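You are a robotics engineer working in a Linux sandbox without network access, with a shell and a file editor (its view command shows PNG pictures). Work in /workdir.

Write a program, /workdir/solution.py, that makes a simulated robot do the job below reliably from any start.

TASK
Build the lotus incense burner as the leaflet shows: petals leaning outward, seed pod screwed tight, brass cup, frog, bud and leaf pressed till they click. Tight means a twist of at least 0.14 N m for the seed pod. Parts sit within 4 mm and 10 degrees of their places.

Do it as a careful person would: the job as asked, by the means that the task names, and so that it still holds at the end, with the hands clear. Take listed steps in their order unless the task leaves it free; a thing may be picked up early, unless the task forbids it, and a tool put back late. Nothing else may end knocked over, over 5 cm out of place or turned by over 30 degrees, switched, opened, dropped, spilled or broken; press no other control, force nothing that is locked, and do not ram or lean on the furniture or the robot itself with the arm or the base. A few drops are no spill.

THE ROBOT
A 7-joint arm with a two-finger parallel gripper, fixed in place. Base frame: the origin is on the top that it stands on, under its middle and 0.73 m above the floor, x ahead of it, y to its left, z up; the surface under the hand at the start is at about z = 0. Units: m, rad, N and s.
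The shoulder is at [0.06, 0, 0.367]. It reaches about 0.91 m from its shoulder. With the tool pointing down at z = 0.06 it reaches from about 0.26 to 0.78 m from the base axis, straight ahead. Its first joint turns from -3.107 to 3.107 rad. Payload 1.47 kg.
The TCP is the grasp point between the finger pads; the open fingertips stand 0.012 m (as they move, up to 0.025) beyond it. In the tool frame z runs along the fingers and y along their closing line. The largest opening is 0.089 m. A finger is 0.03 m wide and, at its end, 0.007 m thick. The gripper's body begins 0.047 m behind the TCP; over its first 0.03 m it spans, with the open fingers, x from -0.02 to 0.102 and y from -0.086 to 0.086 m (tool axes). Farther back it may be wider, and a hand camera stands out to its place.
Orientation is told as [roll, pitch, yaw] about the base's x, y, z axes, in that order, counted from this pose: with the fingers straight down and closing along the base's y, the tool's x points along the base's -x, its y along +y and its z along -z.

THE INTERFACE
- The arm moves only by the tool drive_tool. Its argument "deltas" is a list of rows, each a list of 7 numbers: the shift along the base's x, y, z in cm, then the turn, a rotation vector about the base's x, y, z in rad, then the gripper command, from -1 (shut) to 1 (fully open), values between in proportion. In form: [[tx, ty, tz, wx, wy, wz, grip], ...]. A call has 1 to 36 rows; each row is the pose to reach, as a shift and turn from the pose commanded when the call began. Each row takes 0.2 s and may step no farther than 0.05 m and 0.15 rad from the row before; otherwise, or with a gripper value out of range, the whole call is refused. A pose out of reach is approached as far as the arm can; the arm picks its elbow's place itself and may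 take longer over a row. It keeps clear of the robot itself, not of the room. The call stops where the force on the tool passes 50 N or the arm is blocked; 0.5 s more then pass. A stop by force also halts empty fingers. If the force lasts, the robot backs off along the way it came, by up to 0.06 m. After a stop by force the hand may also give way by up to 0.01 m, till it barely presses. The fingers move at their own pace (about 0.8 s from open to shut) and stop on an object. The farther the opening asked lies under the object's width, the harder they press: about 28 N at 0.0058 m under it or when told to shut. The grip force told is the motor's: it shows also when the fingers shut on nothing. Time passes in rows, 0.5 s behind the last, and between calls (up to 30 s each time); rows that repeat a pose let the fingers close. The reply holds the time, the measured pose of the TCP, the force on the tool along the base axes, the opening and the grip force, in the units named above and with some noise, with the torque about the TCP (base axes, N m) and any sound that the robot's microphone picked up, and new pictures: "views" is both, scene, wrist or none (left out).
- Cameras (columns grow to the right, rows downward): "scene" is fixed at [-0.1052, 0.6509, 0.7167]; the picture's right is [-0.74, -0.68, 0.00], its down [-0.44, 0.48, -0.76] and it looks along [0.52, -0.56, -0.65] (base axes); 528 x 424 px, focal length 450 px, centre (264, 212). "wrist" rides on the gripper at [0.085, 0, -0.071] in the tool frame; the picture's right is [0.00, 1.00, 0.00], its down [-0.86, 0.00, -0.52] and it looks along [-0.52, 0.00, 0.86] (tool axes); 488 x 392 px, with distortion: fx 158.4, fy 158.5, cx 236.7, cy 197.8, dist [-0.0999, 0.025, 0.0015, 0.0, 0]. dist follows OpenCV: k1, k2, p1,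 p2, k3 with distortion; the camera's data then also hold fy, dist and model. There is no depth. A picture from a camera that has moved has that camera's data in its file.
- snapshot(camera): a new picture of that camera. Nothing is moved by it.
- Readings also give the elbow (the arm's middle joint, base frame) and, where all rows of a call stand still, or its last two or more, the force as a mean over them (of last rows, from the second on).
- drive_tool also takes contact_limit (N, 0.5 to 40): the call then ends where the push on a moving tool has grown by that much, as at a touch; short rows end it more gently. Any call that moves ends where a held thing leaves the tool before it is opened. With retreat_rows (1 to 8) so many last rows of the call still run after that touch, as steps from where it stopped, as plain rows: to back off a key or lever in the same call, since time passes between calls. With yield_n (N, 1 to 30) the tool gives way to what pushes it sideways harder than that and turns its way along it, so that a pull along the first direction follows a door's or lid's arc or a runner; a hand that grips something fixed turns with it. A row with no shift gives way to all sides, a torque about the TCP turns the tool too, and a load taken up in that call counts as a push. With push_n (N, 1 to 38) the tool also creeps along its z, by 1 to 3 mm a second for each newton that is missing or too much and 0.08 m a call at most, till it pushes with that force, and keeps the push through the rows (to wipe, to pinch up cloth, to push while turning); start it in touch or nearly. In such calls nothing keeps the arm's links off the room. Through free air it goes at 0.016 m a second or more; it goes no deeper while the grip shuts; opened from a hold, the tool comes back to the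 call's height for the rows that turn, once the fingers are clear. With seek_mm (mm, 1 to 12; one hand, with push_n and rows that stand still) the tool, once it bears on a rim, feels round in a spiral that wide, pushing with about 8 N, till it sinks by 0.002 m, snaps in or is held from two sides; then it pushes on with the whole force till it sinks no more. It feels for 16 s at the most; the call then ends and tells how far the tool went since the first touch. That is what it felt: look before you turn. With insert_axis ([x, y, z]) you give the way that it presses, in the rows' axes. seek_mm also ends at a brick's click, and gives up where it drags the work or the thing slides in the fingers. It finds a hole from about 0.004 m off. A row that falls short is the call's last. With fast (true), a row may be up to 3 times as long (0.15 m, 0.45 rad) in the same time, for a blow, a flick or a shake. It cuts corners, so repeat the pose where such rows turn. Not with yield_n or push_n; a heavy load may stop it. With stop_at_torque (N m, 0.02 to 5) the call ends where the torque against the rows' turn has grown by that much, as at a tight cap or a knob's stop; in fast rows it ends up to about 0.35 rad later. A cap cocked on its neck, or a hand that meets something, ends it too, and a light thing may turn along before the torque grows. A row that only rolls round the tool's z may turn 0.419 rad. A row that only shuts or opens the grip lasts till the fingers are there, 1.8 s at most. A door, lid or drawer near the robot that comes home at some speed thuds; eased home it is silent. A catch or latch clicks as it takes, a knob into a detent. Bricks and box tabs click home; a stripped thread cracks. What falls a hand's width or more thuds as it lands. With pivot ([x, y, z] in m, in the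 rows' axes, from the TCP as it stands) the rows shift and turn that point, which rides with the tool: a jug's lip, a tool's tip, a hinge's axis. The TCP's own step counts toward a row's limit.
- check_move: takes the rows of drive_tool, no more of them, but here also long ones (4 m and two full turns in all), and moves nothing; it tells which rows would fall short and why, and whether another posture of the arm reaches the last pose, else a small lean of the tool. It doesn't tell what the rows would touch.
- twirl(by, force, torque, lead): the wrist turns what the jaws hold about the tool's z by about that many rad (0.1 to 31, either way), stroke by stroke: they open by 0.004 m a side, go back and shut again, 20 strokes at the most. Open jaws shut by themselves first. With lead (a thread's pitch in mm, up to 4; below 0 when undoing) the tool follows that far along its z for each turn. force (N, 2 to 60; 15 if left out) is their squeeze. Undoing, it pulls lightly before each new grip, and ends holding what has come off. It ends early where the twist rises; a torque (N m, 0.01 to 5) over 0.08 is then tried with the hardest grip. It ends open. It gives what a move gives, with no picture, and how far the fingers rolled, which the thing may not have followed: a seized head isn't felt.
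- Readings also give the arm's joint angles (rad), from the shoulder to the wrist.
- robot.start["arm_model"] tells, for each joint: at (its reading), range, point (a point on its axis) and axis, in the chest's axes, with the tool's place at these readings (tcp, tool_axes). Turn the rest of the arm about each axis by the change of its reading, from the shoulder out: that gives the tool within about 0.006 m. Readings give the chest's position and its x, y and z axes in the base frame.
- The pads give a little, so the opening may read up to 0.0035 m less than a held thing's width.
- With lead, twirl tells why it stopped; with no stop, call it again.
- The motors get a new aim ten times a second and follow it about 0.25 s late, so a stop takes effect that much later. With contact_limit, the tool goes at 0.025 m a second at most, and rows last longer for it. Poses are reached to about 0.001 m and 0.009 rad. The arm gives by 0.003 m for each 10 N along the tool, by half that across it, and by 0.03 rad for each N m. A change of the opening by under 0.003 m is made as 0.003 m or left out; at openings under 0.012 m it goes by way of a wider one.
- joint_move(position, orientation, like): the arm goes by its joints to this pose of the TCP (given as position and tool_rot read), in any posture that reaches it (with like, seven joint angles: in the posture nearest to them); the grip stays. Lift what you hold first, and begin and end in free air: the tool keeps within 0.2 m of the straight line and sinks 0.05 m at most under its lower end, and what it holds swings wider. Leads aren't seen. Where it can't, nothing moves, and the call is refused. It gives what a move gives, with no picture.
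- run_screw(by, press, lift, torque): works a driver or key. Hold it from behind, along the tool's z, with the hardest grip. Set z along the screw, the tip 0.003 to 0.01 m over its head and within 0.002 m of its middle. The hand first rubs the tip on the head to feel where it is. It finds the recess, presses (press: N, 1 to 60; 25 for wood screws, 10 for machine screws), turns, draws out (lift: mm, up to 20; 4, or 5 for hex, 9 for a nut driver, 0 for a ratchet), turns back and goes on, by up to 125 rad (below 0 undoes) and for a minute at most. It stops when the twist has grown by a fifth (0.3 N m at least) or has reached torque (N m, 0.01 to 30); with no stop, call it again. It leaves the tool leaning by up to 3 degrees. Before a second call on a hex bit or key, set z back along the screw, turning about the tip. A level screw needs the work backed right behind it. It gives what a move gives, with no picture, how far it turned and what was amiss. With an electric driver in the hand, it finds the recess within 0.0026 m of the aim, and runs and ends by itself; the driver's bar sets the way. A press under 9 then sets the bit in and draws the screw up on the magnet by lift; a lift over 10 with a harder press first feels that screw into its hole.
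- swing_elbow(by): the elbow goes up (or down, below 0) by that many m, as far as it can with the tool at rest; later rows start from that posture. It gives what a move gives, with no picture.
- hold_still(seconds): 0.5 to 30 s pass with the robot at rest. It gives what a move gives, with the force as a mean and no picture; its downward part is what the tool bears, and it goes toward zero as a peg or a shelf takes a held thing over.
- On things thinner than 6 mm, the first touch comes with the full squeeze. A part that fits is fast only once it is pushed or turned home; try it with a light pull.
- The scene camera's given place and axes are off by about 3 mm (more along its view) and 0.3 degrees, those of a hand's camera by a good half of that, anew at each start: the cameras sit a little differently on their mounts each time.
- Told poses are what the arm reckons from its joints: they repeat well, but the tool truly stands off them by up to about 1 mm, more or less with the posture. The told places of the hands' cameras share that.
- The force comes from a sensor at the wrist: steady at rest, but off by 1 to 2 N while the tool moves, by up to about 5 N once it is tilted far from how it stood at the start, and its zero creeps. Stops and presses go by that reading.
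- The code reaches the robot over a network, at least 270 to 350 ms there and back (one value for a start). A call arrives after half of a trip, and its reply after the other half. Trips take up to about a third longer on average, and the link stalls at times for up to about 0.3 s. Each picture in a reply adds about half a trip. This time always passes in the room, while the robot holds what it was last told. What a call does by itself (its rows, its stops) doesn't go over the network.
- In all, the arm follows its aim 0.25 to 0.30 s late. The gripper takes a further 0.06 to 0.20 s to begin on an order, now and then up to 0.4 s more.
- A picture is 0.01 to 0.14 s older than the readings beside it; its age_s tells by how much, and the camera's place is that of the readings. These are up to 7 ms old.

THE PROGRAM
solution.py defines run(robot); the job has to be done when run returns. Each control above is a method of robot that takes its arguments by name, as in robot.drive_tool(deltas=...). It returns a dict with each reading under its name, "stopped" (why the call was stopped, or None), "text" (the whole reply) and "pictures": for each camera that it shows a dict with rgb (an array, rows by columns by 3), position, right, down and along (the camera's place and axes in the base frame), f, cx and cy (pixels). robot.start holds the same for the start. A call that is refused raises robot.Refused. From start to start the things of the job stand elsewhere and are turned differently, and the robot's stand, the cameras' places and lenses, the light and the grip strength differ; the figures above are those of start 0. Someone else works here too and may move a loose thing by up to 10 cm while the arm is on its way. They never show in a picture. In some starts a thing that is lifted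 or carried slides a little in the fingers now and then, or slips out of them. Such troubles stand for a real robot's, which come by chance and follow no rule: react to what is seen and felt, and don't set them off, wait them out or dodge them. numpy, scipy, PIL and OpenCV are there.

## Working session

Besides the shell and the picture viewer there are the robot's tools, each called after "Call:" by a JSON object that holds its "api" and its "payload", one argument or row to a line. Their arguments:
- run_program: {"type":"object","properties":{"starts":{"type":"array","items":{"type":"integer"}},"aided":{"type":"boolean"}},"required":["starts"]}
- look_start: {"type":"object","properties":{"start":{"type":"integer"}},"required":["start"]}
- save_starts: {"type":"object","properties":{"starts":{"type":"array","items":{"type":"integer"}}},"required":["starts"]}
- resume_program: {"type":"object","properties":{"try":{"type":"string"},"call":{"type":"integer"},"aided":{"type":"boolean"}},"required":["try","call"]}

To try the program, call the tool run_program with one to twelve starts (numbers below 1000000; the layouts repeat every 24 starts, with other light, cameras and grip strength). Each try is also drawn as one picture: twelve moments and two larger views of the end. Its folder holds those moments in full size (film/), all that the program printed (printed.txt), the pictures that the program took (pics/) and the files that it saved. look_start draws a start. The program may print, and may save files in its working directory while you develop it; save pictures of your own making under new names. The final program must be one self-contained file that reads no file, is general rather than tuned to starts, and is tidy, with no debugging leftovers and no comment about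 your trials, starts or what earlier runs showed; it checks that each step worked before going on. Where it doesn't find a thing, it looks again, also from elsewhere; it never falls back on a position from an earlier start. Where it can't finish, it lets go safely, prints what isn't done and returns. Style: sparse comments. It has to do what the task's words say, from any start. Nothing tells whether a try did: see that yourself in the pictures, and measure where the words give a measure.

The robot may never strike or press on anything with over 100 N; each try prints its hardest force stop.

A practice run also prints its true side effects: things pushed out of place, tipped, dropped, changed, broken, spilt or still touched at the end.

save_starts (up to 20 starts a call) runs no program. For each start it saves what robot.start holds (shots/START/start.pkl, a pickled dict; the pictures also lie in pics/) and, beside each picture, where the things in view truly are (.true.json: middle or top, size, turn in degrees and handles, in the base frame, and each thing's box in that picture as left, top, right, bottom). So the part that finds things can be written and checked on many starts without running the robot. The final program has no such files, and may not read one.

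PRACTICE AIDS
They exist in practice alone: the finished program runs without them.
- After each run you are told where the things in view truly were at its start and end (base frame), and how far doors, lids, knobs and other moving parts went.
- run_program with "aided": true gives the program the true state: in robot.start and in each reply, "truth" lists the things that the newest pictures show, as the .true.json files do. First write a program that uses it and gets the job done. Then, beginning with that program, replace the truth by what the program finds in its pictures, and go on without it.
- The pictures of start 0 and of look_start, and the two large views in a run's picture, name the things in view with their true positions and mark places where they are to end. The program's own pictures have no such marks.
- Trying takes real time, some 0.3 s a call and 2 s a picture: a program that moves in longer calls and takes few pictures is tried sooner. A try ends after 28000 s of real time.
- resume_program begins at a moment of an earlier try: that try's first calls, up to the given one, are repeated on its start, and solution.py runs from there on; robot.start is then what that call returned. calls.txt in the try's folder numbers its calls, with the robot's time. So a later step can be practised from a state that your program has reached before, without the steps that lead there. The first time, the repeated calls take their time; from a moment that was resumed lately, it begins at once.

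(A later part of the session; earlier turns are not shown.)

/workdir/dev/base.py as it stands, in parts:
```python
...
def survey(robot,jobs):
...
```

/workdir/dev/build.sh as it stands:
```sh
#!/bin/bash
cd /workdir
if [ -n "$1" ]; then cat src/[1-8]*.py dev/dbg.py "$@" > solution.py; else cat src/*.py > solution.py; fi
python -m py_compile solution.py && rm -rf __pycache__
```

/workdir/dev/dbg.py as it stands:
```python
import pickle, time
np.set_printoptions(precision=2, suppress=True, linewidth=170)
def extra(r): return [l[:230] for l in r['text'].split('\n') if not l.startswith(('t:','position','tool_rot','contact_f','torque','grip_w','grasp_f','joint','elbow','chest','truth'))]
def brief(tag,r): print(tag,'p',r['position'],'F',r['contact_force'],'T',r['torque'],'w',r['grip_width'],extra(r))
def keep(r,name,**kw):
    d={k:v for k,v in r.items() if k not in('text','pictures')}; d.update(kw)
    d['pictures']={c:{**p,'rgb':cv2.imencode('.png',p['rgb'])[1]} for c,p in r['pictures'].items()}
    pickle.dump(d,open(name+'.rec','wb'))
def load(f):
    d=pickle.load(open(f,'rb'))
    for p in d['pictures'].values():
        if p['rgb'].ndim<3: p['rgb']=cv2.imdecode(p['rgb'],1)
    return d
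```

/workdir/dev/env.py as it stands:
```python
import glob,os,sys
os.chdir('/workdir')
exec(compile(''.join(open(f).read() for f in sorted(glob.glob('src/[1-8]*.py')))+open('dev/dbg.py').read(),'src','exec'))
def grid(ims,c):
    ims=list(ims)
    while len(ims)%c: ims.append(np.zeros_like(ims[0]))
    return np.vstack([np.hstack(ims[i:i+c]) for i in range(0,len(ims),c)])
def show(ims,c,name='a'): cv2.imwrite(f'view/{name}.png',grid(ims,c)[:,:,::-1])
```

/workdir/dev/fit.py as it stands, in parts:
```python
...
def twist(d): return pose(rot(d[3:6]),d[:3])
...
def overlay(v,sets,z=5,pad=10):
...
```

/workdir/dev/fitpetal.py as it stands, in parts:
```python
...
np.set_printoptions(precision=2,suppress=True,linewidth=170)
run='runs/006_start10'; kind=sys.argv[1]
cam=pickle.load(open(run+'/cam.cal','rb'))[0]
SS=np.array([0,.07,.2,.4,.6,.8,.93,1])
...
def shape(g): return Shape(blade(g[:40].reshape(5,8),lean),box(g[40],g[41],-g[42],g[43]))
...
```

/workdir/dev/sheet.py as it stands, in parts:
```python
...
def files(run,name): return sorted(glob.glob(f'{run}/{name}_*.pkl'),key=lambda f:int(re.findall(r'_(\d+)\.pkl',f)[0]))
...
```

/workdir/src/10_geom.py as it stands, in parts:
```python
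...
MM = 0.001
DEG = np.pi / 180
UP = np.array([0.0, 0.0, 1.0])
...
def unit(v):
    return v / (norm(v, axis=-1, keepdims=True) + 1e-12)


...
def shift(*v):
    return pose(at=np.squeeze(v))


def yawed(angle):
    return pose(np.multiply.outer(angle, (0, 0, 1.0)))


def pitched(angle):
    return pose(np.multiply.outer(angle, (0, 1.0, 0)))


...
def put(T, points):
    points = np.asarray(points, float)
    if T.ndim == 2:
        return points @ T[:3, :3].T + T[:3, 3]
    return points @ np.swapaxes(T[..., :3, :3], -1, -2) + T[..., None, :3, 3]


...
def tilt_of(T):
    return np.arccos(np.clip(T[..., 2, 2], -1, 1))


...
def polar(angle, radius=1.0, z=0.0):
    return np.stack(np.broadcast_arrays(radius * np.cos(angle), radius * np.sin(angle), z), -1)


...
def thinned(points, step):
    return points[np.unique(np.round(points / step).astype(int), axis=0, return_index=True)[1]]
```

Call:
{"api": "run_program", "payload": {
  "starts": [26,28,30,31,33,35,37,38,41,43,44,47],
  "aided": true
}}

```text
start 26: the program ran to its end; ended at 207 s after 120 calls; force stops 0; side effects: none; picture: runs/013_start26/film.png
truly, at the start (base frame, m): lotus leaf dish middle [0.213, -0.242, 0.028], turned -135.0 degrees; small pink petal middle [-0.181, -0.258, 0.005], turned 134.0 degrees; small pink petal middle [0.202, -0.451, 0.005], turned -19.0 degrees; small pink petal middle [0.071, -0.582, 0.005], turned -73.0 degrees; small pink petal middle [0.202, -0.58, 0.005], turned -38.0 degrees; small pink petal middle [-0.055, -0.546, 0.005], turned 131.0 degrees; large white petal middle [0.186, 0.083, 0.006], turned 48.0 degrees; large white petal middle [0.311, 0.173, 0.006], turned -98.0 degrees; large white petal middle [0.201, -0.005, 0.006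], turned 176.0 degrees; large white petal middle [0.502, -0.173, 0.006], turned -178.0 degrees; large white petal middle [0.374, -0.08, 0.037], turned -45.0 degrees; incense cone middle [0.269, -0.388, 0.017], turned -58.0 degrees; seed pod middle [0.094, -0.43, 0.041], turned 45.0 degrees; brass incense cup middle [0.155, -0.53, 0.01], turned -6.0 degrees; lotus bud middle [0.014, -0.51, 0.066], turned -135.0 degrees; lotus leaf middle [0.639, -0.139, 0.015], turned -64.0 degrees
truly, at the end (base frame, m): lotus leaf dish middle [0.213, -0.242, 0.028], turned -135.0 degrees; small pink petal middle [-0.181, -0.258, 0.005], turned 134.0 degrees; small pink petal middle [0.202, -0.451, 0.005], turned -19.0 degrees; small pink petal middle [0.071, -0.582, 0.005], turned -73.0 degrees; small pink petal middle [0.202, -0.58, 0.005], turned -38.0 degrees; small pink petal middle [-0.055, -0.546, 0.005], turned 131.0 degrees; large white petal middle [0.186, 0.083, 0.006], turned 48.0 degrees; large white petal middle [0.311, 0.173, 0.006], turned -98.0 degrees; large white petal middle [0.201, -0.005, 0.006], turned 176.0 degrees; large white petal middle [0.502, -0.173, 0.006], turned -178.0 degrees; large white petal middle [0.374, -0.08, 0.037], turned -45.0 degrees; seed pod middle [0.094, -0.43, 0.041], turned 45.0 degrees; brass incense cup middle [0.155, -0.53, 0.01], turned -6.0 degrees; lotus bud middle [0.014, -0.51, 0.066], turned -135.0 degrees; lotus leaf middle [0.639, -0.139, 0.015], turned -64.0 degrees; burner frog middle [0.405, -0.136, 0.036], turned -135.0 degrees
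17 206.5 134.9

start 28: the program ran to its end; ended at 192 s after 114 calls; force stops 0; side effects: none; picture: runs/013_start28/film.png
truly, at the start (base frame, m): lotus leaf dish middle [0.292, 0.275, 0.028], turned -85.0 degrees; small pink petal middle [0.238, 0.083, 0.039], turned 0.0 degrees; small pink petal middle [0.541, -0.092, 0.005], turned -139.0 degrees; small pink petal middle [0.415, -0.191, 0.005], turned -77.0 degrees; small pink petal middle [0.465, 0.128, 0.005], turned -4.0 degrees; small pink petal middle [0.419, 0.008, 0.018], turned -145.0 degrees; large white petal middle [0.263, 0.668, 0.021], turned -87.0 degrees; large white petal middle [0.615, 0.58, 0.006], turned 38.0 degrees; large white petal middle [0.246, 0.471, 0.037], turned 0.0 degrees; large white petal middle [0.197, 0.642, 0.025], turned 1.0 degrees; large white petal middle [0.093, 0.402, 0.006], turned -105.0 degrees; incense cone middle [0.457, 0.303, 0.017], turned -66.0 degrees; seed pod middle [0.378, 0.075, 0.041], turned 90.0 degrees; brass incense cup middle [0.476, -0.092, 0.01], turned 60.0 degrees; lotus bud middle [0.378, -0.038, 0.066], turned -90.0 degrees; lotus leaf middle [0.493, 0.467, 0.016], turned -25.0 degrees
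truly, at the end (base frame, m): lotus leaf dish middle [0.292, 0.275, 0.028], turned -85.0 degrees; small pink petal middle [0.238, 0.083, 0.039], turned 0.0 degrees; small pink petal middle [0.541, -0.092, 0.005], turned -139.0 degrees; small pink petal middle [0.415, -0.191, 0.005], turned -77.0 degrees; small pink petal middle [0.465, 0.128, 0.005], turned -4.0 degrees; small pink petal middle [0.419, 0.008, 0.018], turned -145.0 degrees; large white petal middle [0.263, 0.668, 0.021], turned -87.0 degrees; large white petal middle [0.615, 0.58, 0.006], turned 38.0 degrees; large white petal middle [0.246, 0.471, 0.037], turned 0.0 degrees; large white petal middle [0.197, 0.642, 0.025], turned 1.0 degrees; large white petal middle [0.093, 0.402, 0.006], turned -105.0 degrees; incense cone middle [0.457, 0.303, 0.017], turned -66.0 degrees; seed pod middle [0.378, 0.075, 0.041], turned 90.0 degrees; lotus bud middle [0.378, -0.038, 0.066], turned -90.0 degrees; lotus leaf middle [0.493, 0.467, 0.016], turned -25.0 degrees; burner frog middle [0.383, 0.49, 0.036], turned -90.0 degrees
no view large white petal [0.61 0.58 0.01]
no view large white petal [0.61 0.58 0.01]
18 191.6 125.5

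start 30: the program ran to its end; ended at 181 s after 105 calls; force stops 0; side effects: lotus leaflet is still touched; picture: runs/013_start30/film.png
truly, at the start (base frame, m): lotus leaf dish middle [0.294, -0.191, 0.028], turned -139.0 degrees; small pink petal middle [0.106, -0.265, 0.039], turned -45.0 degrees; small pink petal middle [-0.132, -0.22, 0.005], turned -62.0 degrees; small pink petal middle [0.281, -0.573, 0.005], turned -76.0 degrees; small pink petal middle [0.011, -0.525, 0.005], turned -168.0 degrees; small pink petal middle [0.17, -0.484, 0.005], turned 172.0 degrees; large white petal middle [0.521, 0.078, 0.037], turned -44.0 degrees; large white petal middle [0.235, 0.122, 0.006], turned -162.0 degrees; large white petal middle [0.418, -0.029, 0.037], turned -44.0 degrees; large white petal middle [0.397, 0.2, 0.006], turned 100.0 degrees; large white petal middle [0.498, -0.054, 0.037], turned -44.0 degrees; incense cone middle [-0.08, -0.315, 0.017], turned -174.0 degrees; seed pod middle [0.199, -0.371, 0.041], turned 45.0 degrees; brass incense cup middle [-0.092, -0.422, 0.01], turned -13.0 degrees; lotus bud middle [0.118, -0.45, 0.066], turned -135.0 degrees; lotus leaf middle [0.604, -0.092, 0.015], turned 173.0 degrees
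truly, at the end (base frame, m): lotus leaf dish middle [0.294, -0.191, 0.028], turned -139.0 degrees; small pink petal middle [0.106, -0.265, 0.039], turned -45.0 degrees; small pink petal middle [-0.132, -0.22, 0.005], turned -62.0 degrees; small pink petal middle [0.281, -0.573, 0.005], turned -76.0 degrees; small pink petal middle [0.011, -0.525, 0.005], turned -168.0 degrees; small pink petal middle [0.17, -0.484, 0.005], turned 172.0 degrees; large white petal middle [0.521, 0.078, 0.037], turned -44.0 degrees; large white petal middle [0.235, 0.122, 0.006], turned -162.0 degrees; large white petal middle [0.418, -0.029, 0.037], turned -44.0 degrees; large white petal middle [0.397, 0.2, 0.006], turned 100.0 degrees; large white petal middle [0.498, -0.054, 0.037], turned -44.0 degrees; incense cone middle [-0.08, -0.315, 0.017], turned -174.0 degrees; seed pod middle [0.199, -0.371, 0.041], turned 45.0 degrees; brass incense cup middle [-0.092, -0.422, 0.01], turned -13.0 degrees; lotus bud middle [0.118, -0.45, 0.066], turned -135.0 degrees; lotus leaf middle [0.604, -0.092, 0.015], turned 173.0 degrees
21 180.3 117.2

start 31: the program ran to its end; ended at 197 s after 111 calls; force stops 0; side effects: none; picture: runs/013_start31/film.png
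truly, at the start (base frame, m): lotus leaf dish middle [0.287, 0.198, 0.028], turned -90.0 degrees; small pink petal middle [0.361, -0.289, 0.005], turned -138.0 degrees; small pink petal middle [0.312, -0.211, 0.005], turned -162.0 degrees; small pink petal middle [0.531, -0.211, 0.005], turned 8.0 degrees; small pink petal middle [0.235, -0.215, 0.004], turned 167.0 degrees; small pink petal middle [0.442, -0.036, 0.005], turned -97.0 degrees; large white petal middle [0.106, 0.508, 0.006], turned 102.0 degrees; large white petal middle [0.259, 0.449, 0.037], turned -1.0 degrees; large white petal middle [0.1, 0.39, 0.006], turned 51.0 degrees; large white petal middle [0.541, 0.53, 0.006], turned 31.0 degrees; large white petal middle [0.333, 0.411, 0.037], turned -1.0 degrees; incense cone middle [0.453, -0.13, 0.017], turned -156.0 degrees; seed pod middle [0.356, -0.017, 0.041], turned 84.0 degrees; brass incense cup middle [0.439, 0.296, 0.01], turned 78.0 degrees; lotus bud middle [0.345, -0.13, 0.066], turned -96.0 degrees; lotus leaf middle [0.396, 0.517, 0.05], turned -91.0 degrees
truly, at the end (base frame, m): lotus leaf dish middle [0.287, 0.198, 0.028], turned -90.0 degrees; small pink petal middle [0.361, -0.289, 0.005], turned -138.0 degrees; small pink petal middle [0.312, -0.211, 0.005], turned -162.0 degrees; small pink petal middle [0.531, -0.211, 0.005], turned 8.0 degrees; small pink petal middle [0.235, -0.215, 0.004], turned 167.0 degrees; small pink petal middle [0.442, -0.036, 0.005], turned -97.0 degrees; large white petal middle [0.106, 0.508, 0.006], turned 102.0 degrees; large white petal middle [0.259, 0.449, 0.037], turned -1.0 degrees; large white petal middle [0.1, 0.39, 0.006], turned 51.0 degrees; large white petal middle [0.541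, 0.53, 0.006], turned 31.0 degrees; large white petal middle [0.333, 0.411, 0.037], turned -1.0 degrees; incense cone middle [0.453, -0.13, 0.017], turned -156.0 degrees; seed pod middle [0.356, -0.017, 0.041], turned 84.0 degrees; brass incense cup middle [0.439, 0.296, 0.01], turned 78.0 degrees; lotus bud middle [0.345, -0.13, 0.066], turned -96.0 degrees; lotus leaf middle [0.396, 0.517, 0.05], turned -91.0 degrees
no view large white petal [0.54 0.53 0.01]
no view large white petal [0.54 0.53 0.01]
17 197.0 127.3

start 33: the program ran to its end; ended at 204 s after 118 calls; force stops 0; side effects: none; picture: runs/013_start33/film.png
truly, at the start (base frame, m): lotus leaf dish middle [0.269, 0.04, 0.028], turned -93.0 degrees; small pink petal middle [0.524, -0.269, 0.005], turned -141.0 degrees; small pink petal middle [0.418, -0.332, 0.005], turned 21.0 degrees; small pink petal middle [0.335, -0.333, 0.024], turned 127.0 degrees; small pink petal middle [0.379, -0.266, 0.005], turned 152.0 degrees; large white petal middle [0.232, 0.416, 0.021], turned -66.0 degrees; large white petal middle [0.04, 0.418, 0.006], turned 165.0 degrees; large white petal middle [0.012, 0.247, 0.006], turned -156.0 degrees; large white petal middle [0.271, 0.332, 0.037], turned 0.0 degrees; large white petal middle [0.441, 0.343, 0.006], turned 12.0 degrees; incense cone middle [0.397, -0.2, 0.017], turned -138.0 degrees; seed pod middle [0.319, -0.168, 0.041], turned 86.0 degrees; brass incense cup middle [0.446, -0.364, 0.01], turned -101.0 degrees; lotus bud middle [0.311, -0.281, 0.066], turned -94.0 degrees; lotus leaf middle [0.333, 0.365, 0.05], turned -90.0 degrees; burner frog middle [0.333, 0.24, 0.036], turned -90.0 degrees
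truly, at the end (base frame, m): lotus leaf dish middle [0.269, 0.04, 0.028], turned -93.0 degrees; small pink petal middle [0.524, -0.269, 0.005], turned -141.0 degrees; small pink petal middle [0.418, -0.332, 0.005], turned 21.0 degrees; small pink petal middle [0.335, -0.333, 0.024], turned 127.0 degrees; small pink petal middle [0.379, -0.266, 0.005], turned 152.0 degrees; large white petal middle [0.232, 0.416, 0.021], turned -66.0 degrees; large white petal middle [0.04, 0.418, 0.006], turned 165.0 degrees; large white petal middle [0.012, 0.247, 0.006], turned -156.0 degrees; large white petal middle [0.271, 0.332, 0.037], turned 0.0 degrees; large white petal middle [0.441, 0.343, 0.006], turned 12.0 degrees; incense cone middle [0.397, -0.2, 0.017], turned -138.0 degrees; seed pod middle [0.319, -0.168, 0.041], turned 86.0 degrees; brass incense cup middle [0.446, -0.364, 0.01], turned -101.0 degrees; lotus bud middle [0.311, -0.281, 0.066], turned -94.0 degrees; lotus leaf middle [0.333, 0.365, 0.05], turned -90.0 degrees; burner frog middle [0.333, 0.24, 0.036], turned -90.0 degrees
23 203.7 131.0

start 35: the program ran to its end; ended at 199 s after 113 calls; force stops 0; side effects: none; picture: runs/013_start35/film.png
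truly, at the start (base frame, m): lotus leaf dish middle [0.352, 0.091, 0.028], turned -87.0 degrees; small pink petal middle [0.375, -0.368, 0.005], turned 47.0 degrees; small pink petal middle [0.436, -0.103, 0.014], turned 178.0 degrees; small pink petal middle [0.476, -0.306, 0.005], turned 163.0 degrees; small pink petal middle [0.057, -0.263, 0.005], turned 24.0 degrees; small pink petal middle [0.478, -0.27, 0.005], turned -130.0 degrees; large white petal middle [0.215, 0.461, 0.022], turned -101.0 degrees; large white petal middle [0.525, 0.428, 0.006], turned -10.0 degrees; large white petal middle [0.097, 0.429, 0.006], turned 71.0 degrees; large white petal middle [0.136, 0.243, 0.006], turned -7.0 degrees; large white petal middle [0.51, 0.329, 0.006], turned -43.0 degrees; incense cone middle [0.462, -0.347, 0.017], turned 110.0 degrees; seed pod middle [0.378, -0.125, 0.041], turned 90.0 degrees; brass incense cup middle [0.486, -0.189, 0.01], turned -150.0 degrees; lotus bud middle [0.378, -0.238, 0.066], turned -90.0 degrees; lotus leaf middle [0.383, 0.415, 0.05], turned -90.0 degrees
truly, at the end (base frame, m): lotus leaf dish middle [0.352, 0.091, 0.028], turned -87.0 degrees; small pink petal middle [0.375, -0.368, 0.005], turned 47.0 degrees; small pink petal middle [0.436, -0.103, 0.014], turned 178.0 degrees; small pink petal middle [0.476, -0.306, 0.005], turned 163.0 degrees; small pink petal middle [0.057, -0.263, 0.005], turned 24.0 degrees; small pink petal middle [0.478, -0.27, 0.005], turned -130.0 degrees; large white petal middle [0.215, 0.461, 0.022], turned -101.0 degrees; large white petal middle [0.525, 0.428, 0.006], turned -10.0 degrees; large white petal middle [0.097, 0.429, 0.006], turned 71.0 degrees; large white petal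 middle [0.136, 0.243, 0.006], turned -7.0 degrees; large white petal middle [0.51, 0.329, 0.006], turned -43.0 degrees; incense cone middle [0.462, -0.347, 0.017], turned 110.0 degrees; seed pod middle [0.378, -0.125, 0.041], turned 90.0 degrees; brass incense cup middle [0.486, -0.189, 0.01], turned -150.0 degrees; lotus bud middle [0.378, -0.238, 0.066], turned -90.0 degrees; lotus leaf middle [0.383, 0.415, 0.05], turned -90.0 degrees
17 198.2 126.9

start 37: the program ran to its end; ended at 182 s after 107 calls; force stops 0; side effects: none; picture: runs/013_start37/film.png
truly, at the start (base frame, m): lotus leaf dish middle [0.325, 0.089, 0.028], turned -88.0 degrees; small pink petal middle [0.244, -0.326, 0.004], turned 132.0 degrees; small pink petal middle [0.274, -0.386, 0.005], turned -152.0 degrees; small pink petal middle [0.322, -0.139, 0.039], turned -6.0 degrees; small pink petal middle [0.485, -0.273, 0.005], turned 110.0 degrees; large white petal middle [0.246, 0.419, 0.037], turned 0.0 degrees; large white petal middle [0.131, 0.465, 0.006], turned 149.0 degrees; large white petal middle [0.139, 0.339, 0.006], turned 8.0 degrees; large white petal middle [0.321, 0.382, 0.037], turned 0.0 degrees; large white petal middle [0.321, 0.308, 0.037], turned 0.0 degrees; incense cone middle [0.473, 0.059, 0.017], turned 79.0 degrees; seed pod middle [0.394, -0.12, 0.041], turned 84.0 degrees; brass incense cup middle [0.459, -0.128, 0.01], turned 37.0 degrees; lotus bud middle [0.383, -0.233, 0.066], turned -96.0 degrees; lotus leaf middle [0.462, 0.374, 0.015], turned -114.0 degrees; burner frog middle [0.383, 0.29, 0.036], turned -90.0 degrees
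truly, at the end (base frame, m): lotus leaf dish middle [0.325, 0.089, 0.028], turned -88.0 degrees; small pink petal middle [0.322, -0.139, 0.039], turned -6.0 degrees; small pink petal middle [0.485, -0.273, 0.005], turned 110.0 degrees; large white petal middle [0.246, 0.419, 0.037], turned 0.0 degrees; large white petal middle [0.131, 0.465, 0.006], turned 149.0 degrees; large white petal middle [0.139, 0.339, 0.006], turned 8.0 degrees; large white petal middle [0.321, 0.382, 0.037], turned 0.0 degrees; large white petal middle [0.321, 0.308, 0.037], turned 0.0 degrees; incense cone middle [0.473, 0.059, 0.017], turned 79.0 degrees; seed pod middle [0.394, -0.12, 0.041], turned 84.0 degrees; brass incense cup middle [0.459, -0.128, 0.01], turned 37.0 degrees; lotus bud middle [0.383, -0.233, 0.066], turned -96.0 degrees; lotus leaf middle [0.462, 0.374, 0.015], turned -114.0 degrees; burner frog middle [0.383, 0.29, 0.036], turned -90.0 degrees; leaflet middle [0.596, 0.08, 0.133], turned -91.0 degrees; petal rack middle [0.303, 0.345, 0.01], turned -90.0 degrees
17 181.7 120.3

start 38: the program ran to its end; ended at 186 s after 109 calls; force stops 0; side effects: none; picture: runs/013_start38/film.png
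truly, at the start (base frame, m): lotus leaf dish middle [0.318, 0.076, 0.028], turned 178.0 degrees; small pink petal middle [0.514, -0.135, 0.005], turned 76.0 degrees; small pink petal middle [0.409, -0.323, 0.005], turned 142.0 degrees; small pink petal middle [0.446, -0.237, 0.005], turned -164.0 degrees; small pink petal middle [0.127, -0.257, 0.005], turned 172.0 degrees; small pink petal middle [0.463, -0.385, 0.005], turned -27.0 degrees; large white petal middle [0.042, 0.423, 0.006], turned 101.0 degrees; large white petal middle [0.458, 0.428, 0.006], turned 87.0 degrees; large white petal middle [0.246, 0.271, 0.037], turned 0.0 degrees; large white petal middle [0.521, 0.481, 0.006], turned 107.0 degrees; large white petal middle [0.166, 0.311, 0.006], turned -98.0 degrees; incense cone middle [0.463, -0.073, 0.017], turned 6.0 degrees; seed pod middle [0.378, -0.125, 0.041], turned 90.0 degrees; brass incense cup middle [0.578, -0.156, 0.01], turned 61.0 degrees; lotus bud middle [0.378, -0.238, 0.066], turned -90.0 degrees; lotus leaf middle [0.383, 0.415, 0.05], turned -90.0 degrees
truly, at the end (base frame, m): lotus leaf dish middle [0.318, 0.076, 0.028], turned 178.0 degrees; small pink petal middle [0.514, -0.135, 0.005], turned 76.0 degrees; small pink petal middle [0.409, -0.323, 0.005], turned 142.0 degrees; small pink petal middle [0.446, -0.237, 0.005], turned -164.0 degrees; small pink petal middle [0.127, -0.257, 0.005], turned 172.0 degrees; small pink petal middle [0.463, -0.385, 0.005], turned -27.0 degrees; large white petal middle [0.042, 0.423, 0.006], turned 101.0 degrees; large white petal middle [0.458, 0.428, 0.006], turned 87.0 degrees; large white petal middle [0.246, 0.271, 0.037], turned 0.0 degrees; large white petal middle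 [0.521, 0.481, 0.006], turned 107.0 degrees; large white petal middle [0.166, 0.311, 0.006], turned -98.0 degrees; incense cone middle [0.463, -0.073, 0.017], turned 6.0 degrees; seed pod middle [0.378, -0.125, 0.041], turned 90.0 degrees; brass incense cup middle [0.578, -0.156, 0.01], turned 61.0 degrees; lotus bud middle [0.378, -0.238, 0.066], turned -90.0 degrees; lotus leaf middle [0.383, 0.415, 0.05], turned -90.0 degrees
16 185.9 121.2

start 41: the program ran to its end; ended at 204 s after 116 calls; force stops 0; side effects: none; picture: runs/013_start41/film.png
truly, at the start (base frame, m): lotus leaf dish middle [0.277, 0.115, 0.028], turned -91.0 degrees; small pink petal middle [0.518, -0.126, 0.005], turned 26.0 degrees; small pink petal middle [0.415, -0.093, 0.005], turned 71.0 degrees; small pink petal middle [0.154, -0.343, 0.005], turned -95.0 degrees; small pink petal middle [0.409, -0.285, 0.005], turned -149.0 degrees; small pink petal middle [0.342, -0.294, 0.005], turned -168.0 degrees; large white petal middle [0.479, 0.469, 0.006], turned 25.0 degrees; large white petal middle [0.41, 0.297, 0.006], turned 2.0 degrees; large white petal middle [0.282, 0.487, 0.024], turned -77.0 degrees; large white petal middle [0.407, 0.381, 0.006], turned -163.0 degrees; large white petal middle [0.362, 0.561, 0.006], turned -107.0 degrees; incense cone middle [0.403, -0.167, 0.017], turned -80.0 degrees; seed pod middle [0.308, -0.074, 0.041], turned 90.0 degrees; brass incense cup middle [0.434, -0.219, 0.01], turned -27.0 degrees; lotus bud middle [0.307, -0.187, 0.066], turned -91.0 degrees; lotus leaf middle [-0.013, 0.347, 0.016], turned -137.0 degrees
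truly, at the end (base frame, m): lotus leaf dish middle [0.277, 0.115, 0.028], turned -91.0 degrees; small pink petal middle [0.518, -0.126, 0.005], turned 26.0 degrees; small pink petal middle [0.415, -0.093, 0.005], turned 71.0 degrees; small pink petal middle [0.154, -0.343, 0.005], turned -95.0 degrees; small pink petal middle [0.409, -0.285, 0.005], turned -149.0 degrees; small pink petal middle [0.342, -0.294, 0.005], turned -168.0 degrees; large white petal middle [0.479, 0.469, 0.006], turned 25.0 degrees; large white petal middle [0.41, 0.297, 0.006], turned 2.0 degrees; large white petal middle [0.282, 0.487, 0.024], turned -77.0 degrees; large white petal middle [0.407, 0.381, 0.006], turned -163.0 degrees; large white petal middle [0.362, 0.561, 0.006], turned -107.0 degrees; incense cone middle [0.403, -0.167, 0.017], turned -80.0 degrees; seed pod middle [0.308, -0.074, 0.041], turned 90.0 degrees; brass incense cup middle [0.434, -0.219, 0.01], turned -27.0 degrees; lotus bud middle [0.307, -0.187, 0.066], turned -91.0 degrees; lotus leaf middle [-0.013, 0.347, 0.016], turned -137.0 degrees
17 203.7 132.5

start 43: the program ran to its end; ended at 189 s after 116 calls; force stops 0; side effects: none; picture: runs/013_start43/film.png
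truly, at the start (base frame, m): lotus leaf dish middle [0.288, 0.113, 0.028], turned -91.0 degrees; small pink petal middle [0.224, -0.275, 0.004], turned 127.0 degrees; small pink petal middle [0.401, -0.25, 0.022], turned 99.0 degrees; small pink petal middle [0.484, -0.213, 0.005], turned -4.0 degrees; small pink petal middle [0.453, -0.034, 0.005], turned -71.0 degrees; large white petal middle [0.188, 0.435, 0.006], turned 67.0 degrees; large white petal middle [0.067, 0.278, 0.006], turned 73.0 degrees; large white petal middle [0.211, 0.523, 0.006], turned 25.0 degrees; large white petal middle [0.335, 0.415, 0.037], turned -3.0 degrees; large white petal middle [0.524, 0.367, 0.006], turned -81.0 degrees; incense cone middle [0.459, 0.257, 0.017], turned -134.0 degrees; seed pod middle [0.378, -0.075, 0.041], turned 90.0 degrees; brass incense cup middle [0.464, 0.032, 0.01], turned 64.0 degrees; lotus bud middle [0.378, -0.188, 0.066], turned -90.0 degrees; lotus leaf middle [0.398, 0.444, 0.05], turned -93.0 degrees; burner frog middle [0.391, 0.319, 0.036], turned -93.0 degrees
truly, at the end (base frame, m): lotus leaf dish middle [0.288, 0.113, 0.028], turned -91.0 degrees; small pink petal middle [0.224, -0.275, 0.004], turned 127.0 degrees; small pink petal middle [0.401, -0.25, 0.022], turned 99.0 degrees; small pink petal middle [0.484, -0.213, 0.005], turned -4.0 degrees; small pink petal middle [0.453, -0.034, 0.005], turned -71.0 degrees; large white petal middle [0.188, 0.435, 0.006], turned 67.0 degrees; large white petal middle [0.067, 0.278, 0.006], turned 73.0 degrees; large white petal middle [0.211, 0.523, 0.006], turned 25.0 degrees; large white petal middle [0.335, 0.415, 0.037], turned -3.0 degrees; large white petal middle [0.524, 0.367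, 0.006], turned -81.0 degrees; incense cone middle [0.459, 0.257, 0.017], turned -134.0 degrees; seed pod middle [0.378, -0.075, 0.041], turned 90.0 degrees; brass incense cup middle [0.464, 0.032, 0.01], turned 64.0 degrees; lotus bud middle [0.378, -0.188, 0.066], turned -90.0 degrees; lotus leaf middle [0.398, 0.444, 0.05], turned -93.0 degrees; burner frog middle [0.391, 0.319, 0.036], turned -93.0 degrees
17 188.8 122.0

start 44: the program ran to its end; ended at 183 s after 108 calls; force stops 0; side effects: none; picture: runs/013_start44/film.png
truly, at the start (base frame, m): lotus leaf dish middle [0.352, -0.098, 0.028], turned -135.0 degrees; small pink petal middle [0.231, -0.18, 0.021], turned -131.0 degrees; small pink petal middle [0.096, -0.211, 0.039], turned -45.0 degrees; small pink petal middle [0.254, -0.403, 0.005], turned 1.0 degrees; small pink petal middle [0.036, -0.316, 0.021], turned 56.0 degrees; small pink petal middle [0.034, -0.377, 0.005], turned 30.0 degrees; large white petal middle [0.57, -0.07, 0.006], turned 157.0 degrees; large white petal middle [0.59, 0.188, 0.024], turned -106.0 degrees; large white petal middle [0.316, 0.175, 0.006], turned 171.0 degrees; large white petal middle [0.769, -0.002, 0.006], turned -25.0 degrees; large white petal middle [0.693, -0.032, 0.006], turned 58.0 degrees; incense cone middle [0.459, -0.205, 0.017], turned 57.0 degrees; seed pod middle [0.237, -0.269, 0.041], turned 45.0 degrees; brass incense cup middle [0.352, -0.465, 0.01], turned -175.0 degrees; lotus bud middle [0.156, -0.348, 0.066], turned -136.0 degrees; lotus leaf middle [0.518, 0.24, 0.026], turned -93.0 degrees
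truly, at the end (base frame, m): lotus leaf dish middle [0.352, -0.098, 0.028], turned -135.0 degrees; small pink petal middle [0.231, -0.18, 0.021], turned -131.0 degrees; small pink petal middle [0.096, -0.211, 0.039], turned -45.0 degrees; small pink petal middle [0.254, -0.403, 0.005], turned 1.0 degrees; small pink petal middle [0.036, -0.316, 0.021], turned 56.0 degrees; small pink petal middle [0.034, -0.377, 0.005], turned 30.0 degrees; large white petal middle [0.57, -0.07, 0.006], turned 157.0 degrees; large white petal middle [0.59, 0.188, 0.024], turned -106.0 degrees; large white petal middle [0.316, 0.175, 0.006], turned 171.0 degrees; large white petal middle [0.769, -0.002, 0.006], turned -25.0 degrees; large white petal middle [0.693, -0.032, 0.006], turned 58.0 degrees; incense cone middle [0.459, -0.205, 0.017], turned 57.0 degrees; seed pod middle [0.237, -0.269, 0.041], turned 45.0 degrees; brass incense cup middle [0.352, -0.465, 0.01], turned -175.0 degrees; lotus bud middle [0.156, -0.348, 0.066], turned -136.0 degrees; lotus leaf middle [0.518, 0.24, 0.026], turned -93.0 degrees
16 182.6 122.1

start 47: the program ran to its end; ended at 181 s after 104 calls; force stops 0; side effects: none; picture: runs/013_start47/film.png
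truly, at the start (base frame, m): lotus leaf dish middle [0.27, -0.281, 0.028], turned -177.0 degrees; small pink petal middle [0.083, -0.238, 0.039], turned -90.0 degrees; small pink petal middle [0.033, -0.503, 0.005], turned -29.0 degrees; small pink petal middle [0.049, -0.308, 0.039], turned -90.0 degrees; small pink petal middle [-0.167, -0.287, 0.005], turned -94.0 degrees; large white petal middle [0.621, -0.087, 0.006], turned 0.0 degrees; large white petal middle [0.457, -0.055, 0.006], turned -69.0 degrees; large white petal middle [0.538, -0.501, 0.006], turned -119.0 degrees; large white petal middle [0.638, -0.548, 0.006], turned -47.0 degrees; large white petal middle [0.5, -0.141, 0.006], turned 159.0 degrees; incense cone middle [0.148, -0.454, 0.017], turned 37.0 degrees; seed pod middle [0.075, -0.378, 0.041], turned 0.0 degrees; brass incense cup middle [0.25, -0.444, 0.01], turned 26.0 degrees; lotus bud middle [-0.038, -0.378, 0.066], turned 180.0 degrees; lotus leaf middle [0.615, -0.383, 0.05], turned -180.0 degrees; burner frog middle [0.49, -0.383, 0.036], turned 180.0 degrees
truly, at the end (base frame, m): lotus leaf dish middle [0.27, -0.281, 0.028], turned -177.0 degrees; small pink petal middle [0.083, -0.238, 0.039], turned -90.0 degrees; small pink petal middle [-0.032, -0.451, 0.005], turned 28.0 degrees; small pink petal middle [0.033, -0.503, 0.005], turned -29.0 degrees; small pink petal middle [0.049, -0.308, 0.039], turned -90.0 degrees; small pink petal middle [-0.167, -0.287, 0.005], turned -94.0 degrees; large white petal middle [0.621, -0.087, 0.006], turned 0.0 degrees; large white petal middle [0.457, -0.055, 0.006], turned -69.0 degrees; large white petal middle [0.538, -0.501, 0.006], turned -119.0 degrees; large white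 petal middle [0.638, -0.548, 0.006], turned -47.0 degrees; large white petal middle [0.5, -0.141, 0.006], turned 159.0 degrees; incense cone middle [0.148, -0.454, 0.017], turned 37.0 degrees; seed pod middle [0.075, -0.378, 0.041], turned 0.0 degrees; brass incense cup middle [0.25, -0.444, 0.01], turned 26.0 degrees; lotus bud middle [-0.038, -0.378, 0.066], turned 180.0 degrees; lotus leaf middle [0.615, -0.383, 0.05], turned -180.0 degrees
no view large white petal [ 0.64 -0.55  0.01]
no view large white petal [ 0.64 -0.55  0.01]
17 180.8 120.6
```

```bash
cd /workdir
python - <<'E'
exec(open('dev/env.py').read())
ims=[]
for d in sorted(glob.glob('runs/01[23]_start*'))[2:]:
    ims.append(load(sorted(glob.glob(d+'/*survey.rec'))[0])['pictures']['wrist']['rgb'][:310])
show(ims,3)
E
```

```text
(no output)
```

View /workdir/view/a.png

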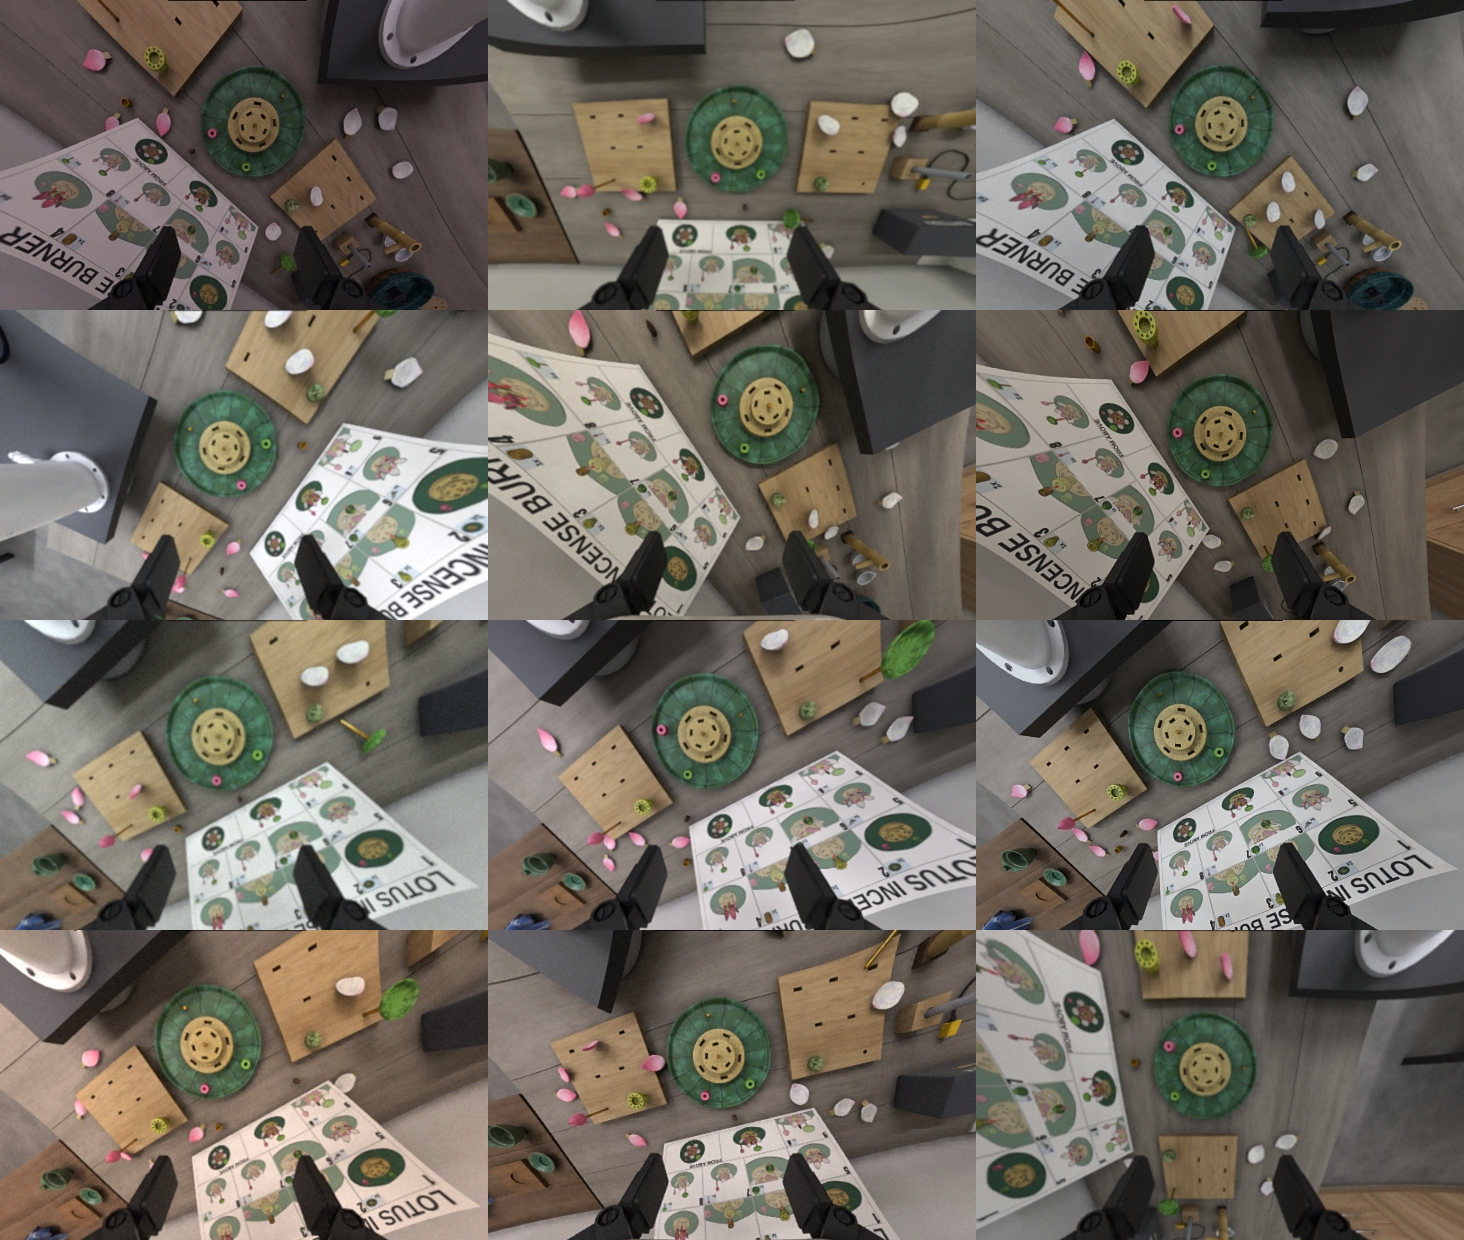

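```bash
cd /workdir && cat > src/20_shapes.py <<'E'
# ---------------------------------------------------------------- shapes (sizes given in mm)

def lathe(profile, sides=32, step=2.0, at=(0, 0)):
    """Mesh of rings from (radius, height) pairs that run from the bottom upward."""
    profile = np.array(profile, float)
    rings = np.vstack([profile[:1]] + [np.linspace(a, b, int(np.ceil(norm(b - a) / step)) + 1)[1:]
                                       for a, b in zip(profile, profile[1:])])
    radius = np.maximum(rings[:, :1], 0.01) * (1 + (np.pi / sides) ** 2 / 3)
    return (polar(np.arange(sides) * 2 * np.pi / sides, radius, rings[:, 1:]) + (*at, 0)) * MM


def slab(thick, wide, low, high, counts=(3, 7, 7), bevel=0.4):
    x, y = thick / 2, wide / 2
    half = np.vstack([np.linspace((x, bevel - y), (x, y - bevel), counts[1] + 1),
                      np.linspace((x - bevel, y), (bevel - x, y), counts[0] + 1)])
    ring = np.vstack([half, -half])
    inset = ring * (1 - bevel / x, 1 - bevel / y)
    rings = [ring * 0.01, inset] + [ring] * (counts[2] + 1) + [inset, ring * 0.01]
    heights = np.r_[low, low, np.linspace(low + bevel, high - bevel, counts[2] + 1), high, high]
    return np.array([np.c_[r, np.full(len(r), z)] for r, z in zip(rings, heights)]) * MM


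def blade(lean, length, bow, half_width, hollow, thick):
    """A petal's blade, from tables along its length; it leans toward +x."""
    s = np.r_[0, np.linspace(0, 1, 29), 1]
    stations = (0, 0.07, 0.2, 0.4, 0.6, 0.8, 0.93, 1)
    bow, half_width, hollow, thick = (CubicSpline(stations, row)(s)[:, None]
                                      for row in (bow, half_width, hollow, thick))
    around, ends = (np.arange(28) + 0.5) * np.pi / 14, np.r_[0.02, np.ones(29), 0.02][:, None]
    across, side = np.sin(around) * ends, np.sign(np.cos(around)) * np.abs(np.cos(around)) ** 0.6 * ends
    along = length[0] + (length[1] - length[0]) * s[:, None] + 0 * across
    mesh = np.stack([bow - hollow * across ** 2 + thick / 2 * side, half_width * across, along], -1)
    return put(pitched(lean * DEG), mesh * MM)


class Shape:
    """Ring meshes, each with its paint; marks are painted or sharp edges on upward faces, with outward normals."""

    def __init__(self, *pieces, marks=None):
        self.meshes = [mesh for mesh, _ in pieces]
        edges, faces = [], []
        for mesh, paint in pieces:
            beside = np.roll(mesh, -1, 1)
            area = np.cross(beside[:-1] - mesh[1:], beside[1:] - mesh[:-1])
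            normal = unit(area * 1e6)
            for a, b, left, right in ((mesh[1:-1], beside[1:-1], normal[:-1], normal[1:]),
                                      (mesh[:-1], mesh[1:], np.roll(normal, 1, 1), normal)):
                edges.append(np.stack([(a + b) / 2, b - a, left, right], -2).reshape(-1, 4, 3))
            middle = (mesh[:-1] + mesh[1:] + beside[:-1] + beside[1:]) / 4
            faces.append(np.dstack([middle, normal, norm(area, axis=-1), np.full(area.shape[:2], paint)]))
        self.middle, self.span, self.left, self.right = np.vstack(edges).transpose(1, 0, 2)
        self.faces = np.vstack([f.reshape(-1, 8) for f in faces])
        self.points = thinned(np.vstack([mesh.reshape(-1, 3) for mesh in self.meshes]), 1.5 * MM)
        self.centre = (self.points.min(0) + self.points.max(0)) / 2
        self.size = norm(self.points - self.centre, axis=1).max()
        self.marks = np.zeros((0, 2, 3)) if marks is None else np.array(marks)

    def draw(self, view, T, mask, corner=0, zoom=1):
        for mesh in self.meshes:
            rings = np.round((view.pixels(put(T, mesh)) - corner) * zoom * 16).astype('i4')
            for i in range(len(rings) - 1):
                cv2.fillConvexPoly(mask, cv2.convexHull(rings[i:i + 2].reshape(-1, 2)), 1, shift=4)
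        return mask

    def outline(self, view, T):
        """Points on the visible edges, their outward directions in the picture and their weights."""
        eye = put(inv(T), view.T[:3, 3])
        rays = unit(self.middle - eye)
        left, right = (self.left * rays).sum(1), (self.right * rays).sum(1)
        i = np.flatnonzero(left * right < 0)
        outward = unit(np.abs(right[i, None]) * self.left[i] + np.abs(left[i, None]) * self.right[i])
        along = unit(np.cross(rays[i], outward))
        length = np.abs((self.span[i] * along).sum(1))
        marks = self.marks[unit(eye - self.marks[:, 0])[:, 2] > 0.45]
        points, outward = np.vstack([self.middle[i], marks[:, 0]]), np.vstack([outward, marks[:, 1]])
        along, length = np.vstack([along, np.cross(UP, marks[:, 1])]), np.r_[length, np.full(len(marks), 3 * MM)]
        at, ahead, out = (view.pixels(put(T, points + 1e-4 * d)) for d in (0, along, outward))
        weight = length * norm(ahead - at, axis=1) * 1e4
        normal = unit((ahead - at)[:, ::-1] * (1, -1))
        normal *= np.sign((normal * (out - at)).sum(1))[:, None]
        keep = (weight > 0.1) & view.inside(at, 5)
        if keep.any():
            corner = at[keep].min(0) - 4
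            size = ((at[keep].max(0) + 4 - corner) * 3).astype(int)
            mask = self.draw(view, T, np.zeros(size[::-1], 'u1'), corner, 3)
            beyond = np.clip(np.round((at + normal - corner) * 3).astype(int), 0, size - 1)
            keep[:len(i)] &= mask[beyond[:len(i), 1], beyond[:len(i), 0]] == 0
        return points[keep], normal[keep], np.minimum(weight[keep], 2.5) / 2


E
cat > dev/fitmodels.py <<'E'
# bundle fit of model parameters on the close-ups of run 006
exec(open('dev/env.py').read())
sys.path.insert(0,'dev'); import fit as F; from sheet import files,L
run='runs/006_start10'; cam=pickle.load(open(run+'/cam.cal','rb'))[0]
class V(F.View):
    def pixels(s,X): return s.px(X)
    def inside(s,uv,m): return (uv>m).all(-1)&(uv[...,0]<488-m)&(uv[...,1]<392-m)
def bundle(make,g0,gprior,sets,reaches,keepf=None,name='a',N=260,cols=6,skip=0):
    Vs=[];T0=[]
    for k,(n,T,pr) in enumerate(sets):
        T0.append(T); Vs+=[(k,V(L(f)['pictures']['wrist'])) for f in files(run,n)]
    ng=len(g0); ns=6*len(sets); x0=np.r_[g0,np.zeros(ns+6*len(Vs))]
    prior=np.r_[gprior,np.concatenate([s[2] for s in sets]),np.tile([2e-4]*3+[5e-4]*3,len(Vs))]; x=x0.copy()
    for reach in reaches:
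        S=make(x[:ng]); obs=[]; tree=cKDTree(S.middle)
        for j,(k,v) in enumerate(Vs):
            v.T=v.told@F.twist(cam)@F.twist(x[ng+ns+6*j:][:6]); T=T0[k]@F.twist(x[ng+6*k:][:6])
            P,m,w=S.outline(v,T)
            if keepf: kp=keepf(k,P,put(T,P)); P,m,w=P[kp],m[kp],w[kp]
            uv=v.px(put(T,P)); o,st=F.edges(v,uv,m,reach); obs.append((tree.query(P)[1],uv+o[:,None]*m,m,w*np.clip(st/12,0,1)**2))
        cache={}
        def fun(x):
            key=x[:ng].tobytes()
            if key not in cache: cache[key]=make(x[:ng]).middle
            R=[];W=[]
            for j,((k,v),(i,q,m,w)) in enumerate(zip(Vs,obs)):
                R.append(((v.px(put(T0[k]@F.twist(x[ng+6*k:][:6]),cache[key][i]),v.told@F.twist(cam)@F.twist(x[ng+ns+6*j:][:6]))-q)*m).sum(1)); W.append(w)
            return np.concatenate(R),np.concatenate(W)
        x,sd=F.gn(fun,x,prior,x0,scale=max(0.3,reach/4),its=2)
    r,w=fun(x); print('res',np.median(np.abs(r[w>.3])),np.mean(np.abs(r[w>.3])))
    S=make(x[:ng]); Ts=[T0[k]@F.twist(x[ng+6*k:][:6]) for k in range(len(sets))]
    for T in Ts: Q=put(T,S.middle); print('tilt',tilt_of(T)/DEG,'origin',T[:3,3]*1000,'mid',put(T,S.centre)*1000,'z',Q[:,2].min()*1000,Q[:,2].max()*1000)
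    print('bbox',S.middle.min(0)*1000,S.middle.max(0)*1000,'widest',S.middle[S.middle[:,1].argmax()]*1000)
    ims=[F.overlay(v,[(v.px(put(Ts[k],S.middle[ob[0]])),(0,0,255))],N,5)[:,:,::-1] for (k,v),ob in zip(Vs,obs)]
    return x[:ng],ims[skip:]
E
cat > dev/f_petal.py <<'E'
exec(open('dev/fitmodels.py').read())
kind=sys.argv[1]
g=pickle.load(open(f'dev/petal_{kind}.cal','rb')); tab=g[:40].reshape(5,8); print(tab,g[40:])
lean=39 if kind=='w' else 22.5
def make(g): return Shape((blade(lean,g[:2],*g[2:34].reshape(4,8)),0),(slab(g[34],g[35],-g[36],g[37]),1))
g0=np.r_[tab[0,0],tab[0,-1],tab[1:].ravel(),g[40:44]]
# thicker belly to start from
g0[2:10]+=[0,.3,.6,.8,.8,.5,.2,0]; g0[18:26]+=[0,.3,.6,.8,.8,.5,.2,0]; g0[26:34]+=[0,.5,1,1,1,.5,.2,0]
pr=np.r_[1,1,[1]*8,[1]*8,[.3,.6,1,1,1,1,.3,.1],[.4]*8,.5,.5,.01,.5]
def T(c,yaw,tilt,mid): R=yawed(yaw*DEG)@pitched(tilt*DEG); return shift(c)@R@shift(-np.array(mid)/1000)
pp=[2e-3]*3+[.03]*3
if kind=='w': sets=[('wl',T([.032,.463,.006],86,52,[18,0,17]),pp),('ws',T([.246,.519,.037],0,2,[18,0,17]),pp)]
else: sets=[('pl',T([.310,-.254,.005],-144,69,[9.5,0,19]),pp),('ps',T([.238,-.085,.039],0,2,[9.5,0,19]),pp)]
g,ims=bundle(make,g0,pr,sets,[4,3,2,2,1.5,1.5,1.2,1.2,1.2],lambda k,P,W:W[:,2]>(0.0235 if k else -1))
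print(g[:2],'\n',g[2:34].reshape(4,8).round(1).tolist(),g[34:]); pickle.dump(g,open(f'dev/petal2_{kind}.cal','wb'))
show(ims[1:19],6,kind)
E
python dev/f_petal.py w & python dev/f_petal.py p > /tmp/p.txt; wait; cat /tmp/p.txt
```

```text
[[-0.07  4.2  12.01 23.99 36.   48.01 55.79 58.33]
 [-1.09  0.59  3.37  2.37  3.52  3.13  0.92 -0.39]
 [ 9.72 14.42 19.32 23.26 21.24 12.72  4.74  0.69]
 [ 0.05  0.56  4.7   4.13  2.67  0.33 -0.37  0.01]
 [ 3.75  4.22  4.22  2.27  2.14  2.06  2.27  0.39]] [ 5.48 15.59 13.    0.43]
res 0.12064611509942916 0.1823573788679827
tilt 50.91976278132707 origin [ 29.86 439.92   9.42] mid [ 31.35 463.18   6.7 ] z -0.8118475231944974 12.602270294742144
tilt 2.007828514962482 origin [227.61 519.4   20.58] mid [244.99 519.38  36.36] z 7.49396165298672 65.04088287000063
bbox [ -2.95 -23.12 -13.  ] [36.57 23.12 45.76] widest [16.07 23.12 21.89]
[ 0.04 58.38] 
 [[-1.4, 0.6, 4.2, 2.6, 3.9, 3.7, 1.3, -0.4], [9.8, 14.3, 19.1, 23.0, 21.6, 13.9, 6.5, 1.2], [-0.2, 0.7, 5.6, 4.6, 3.3, 0.9, -0.3, 0.0], [3.5, 4.4, 4.8, 2.8, 2.6, 2.2, 2.3, 0.4]] [ 5.89 15.72 13.    0.59]
[[-0.17  3.84 11.   21.99 33.01 44.   51.14 53.09]
 [-0.25  0.81  1.42  2.64  3.04  1.96  0.29 -0.47]
 [ 7.41 11.31 15.38 17.47 14.34  8.01  2.73  0.51]
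 [-0.08  0.56  2.38  2.92  1.88  0.58 -0.01  0.  ]
 [ 5.65  5.22  2.85  2.45  2.64  3.24  3.24  0.7 ]] [ 5.31 11.72 13.    0.2 ]
res 0.12039510868392574 0.17822277485295093
tilt 68.52028766112633 origin [ 326.4  -242.06    6.33] mid [ 309.76 -253.91    4.86] z -0.9576411989490798 9.827697369322651
tilt 2.884621387067919 origin [227.98 -84.82  20.76] mid [237.74 -84.91  38.76] z 7.615423491811227 69.73708530363595
bbox [ -3.18 -17.31 -13.  ] [20.88 17.31 49.96] widest [ 7.25 17.31 19.73]
[ 0.13 53.28] 
 [[-0.7, 0.6, 3.1, 4.5, 4.2, 2.7, -0.2, -1.5], [7.4, 11.1, 15.2, 17.4, 14.8, 9.0, 4.1, 1.0], [-0.2, 0.6, 4.2, 5.4, 3.9, 2.1, 0.1, -0.0], [5.5, 5.4, 4.2, 3.5, 3.3, 3.4, 4.1, 0.8]] [ 5.75 11.81 13.    0.31]
```

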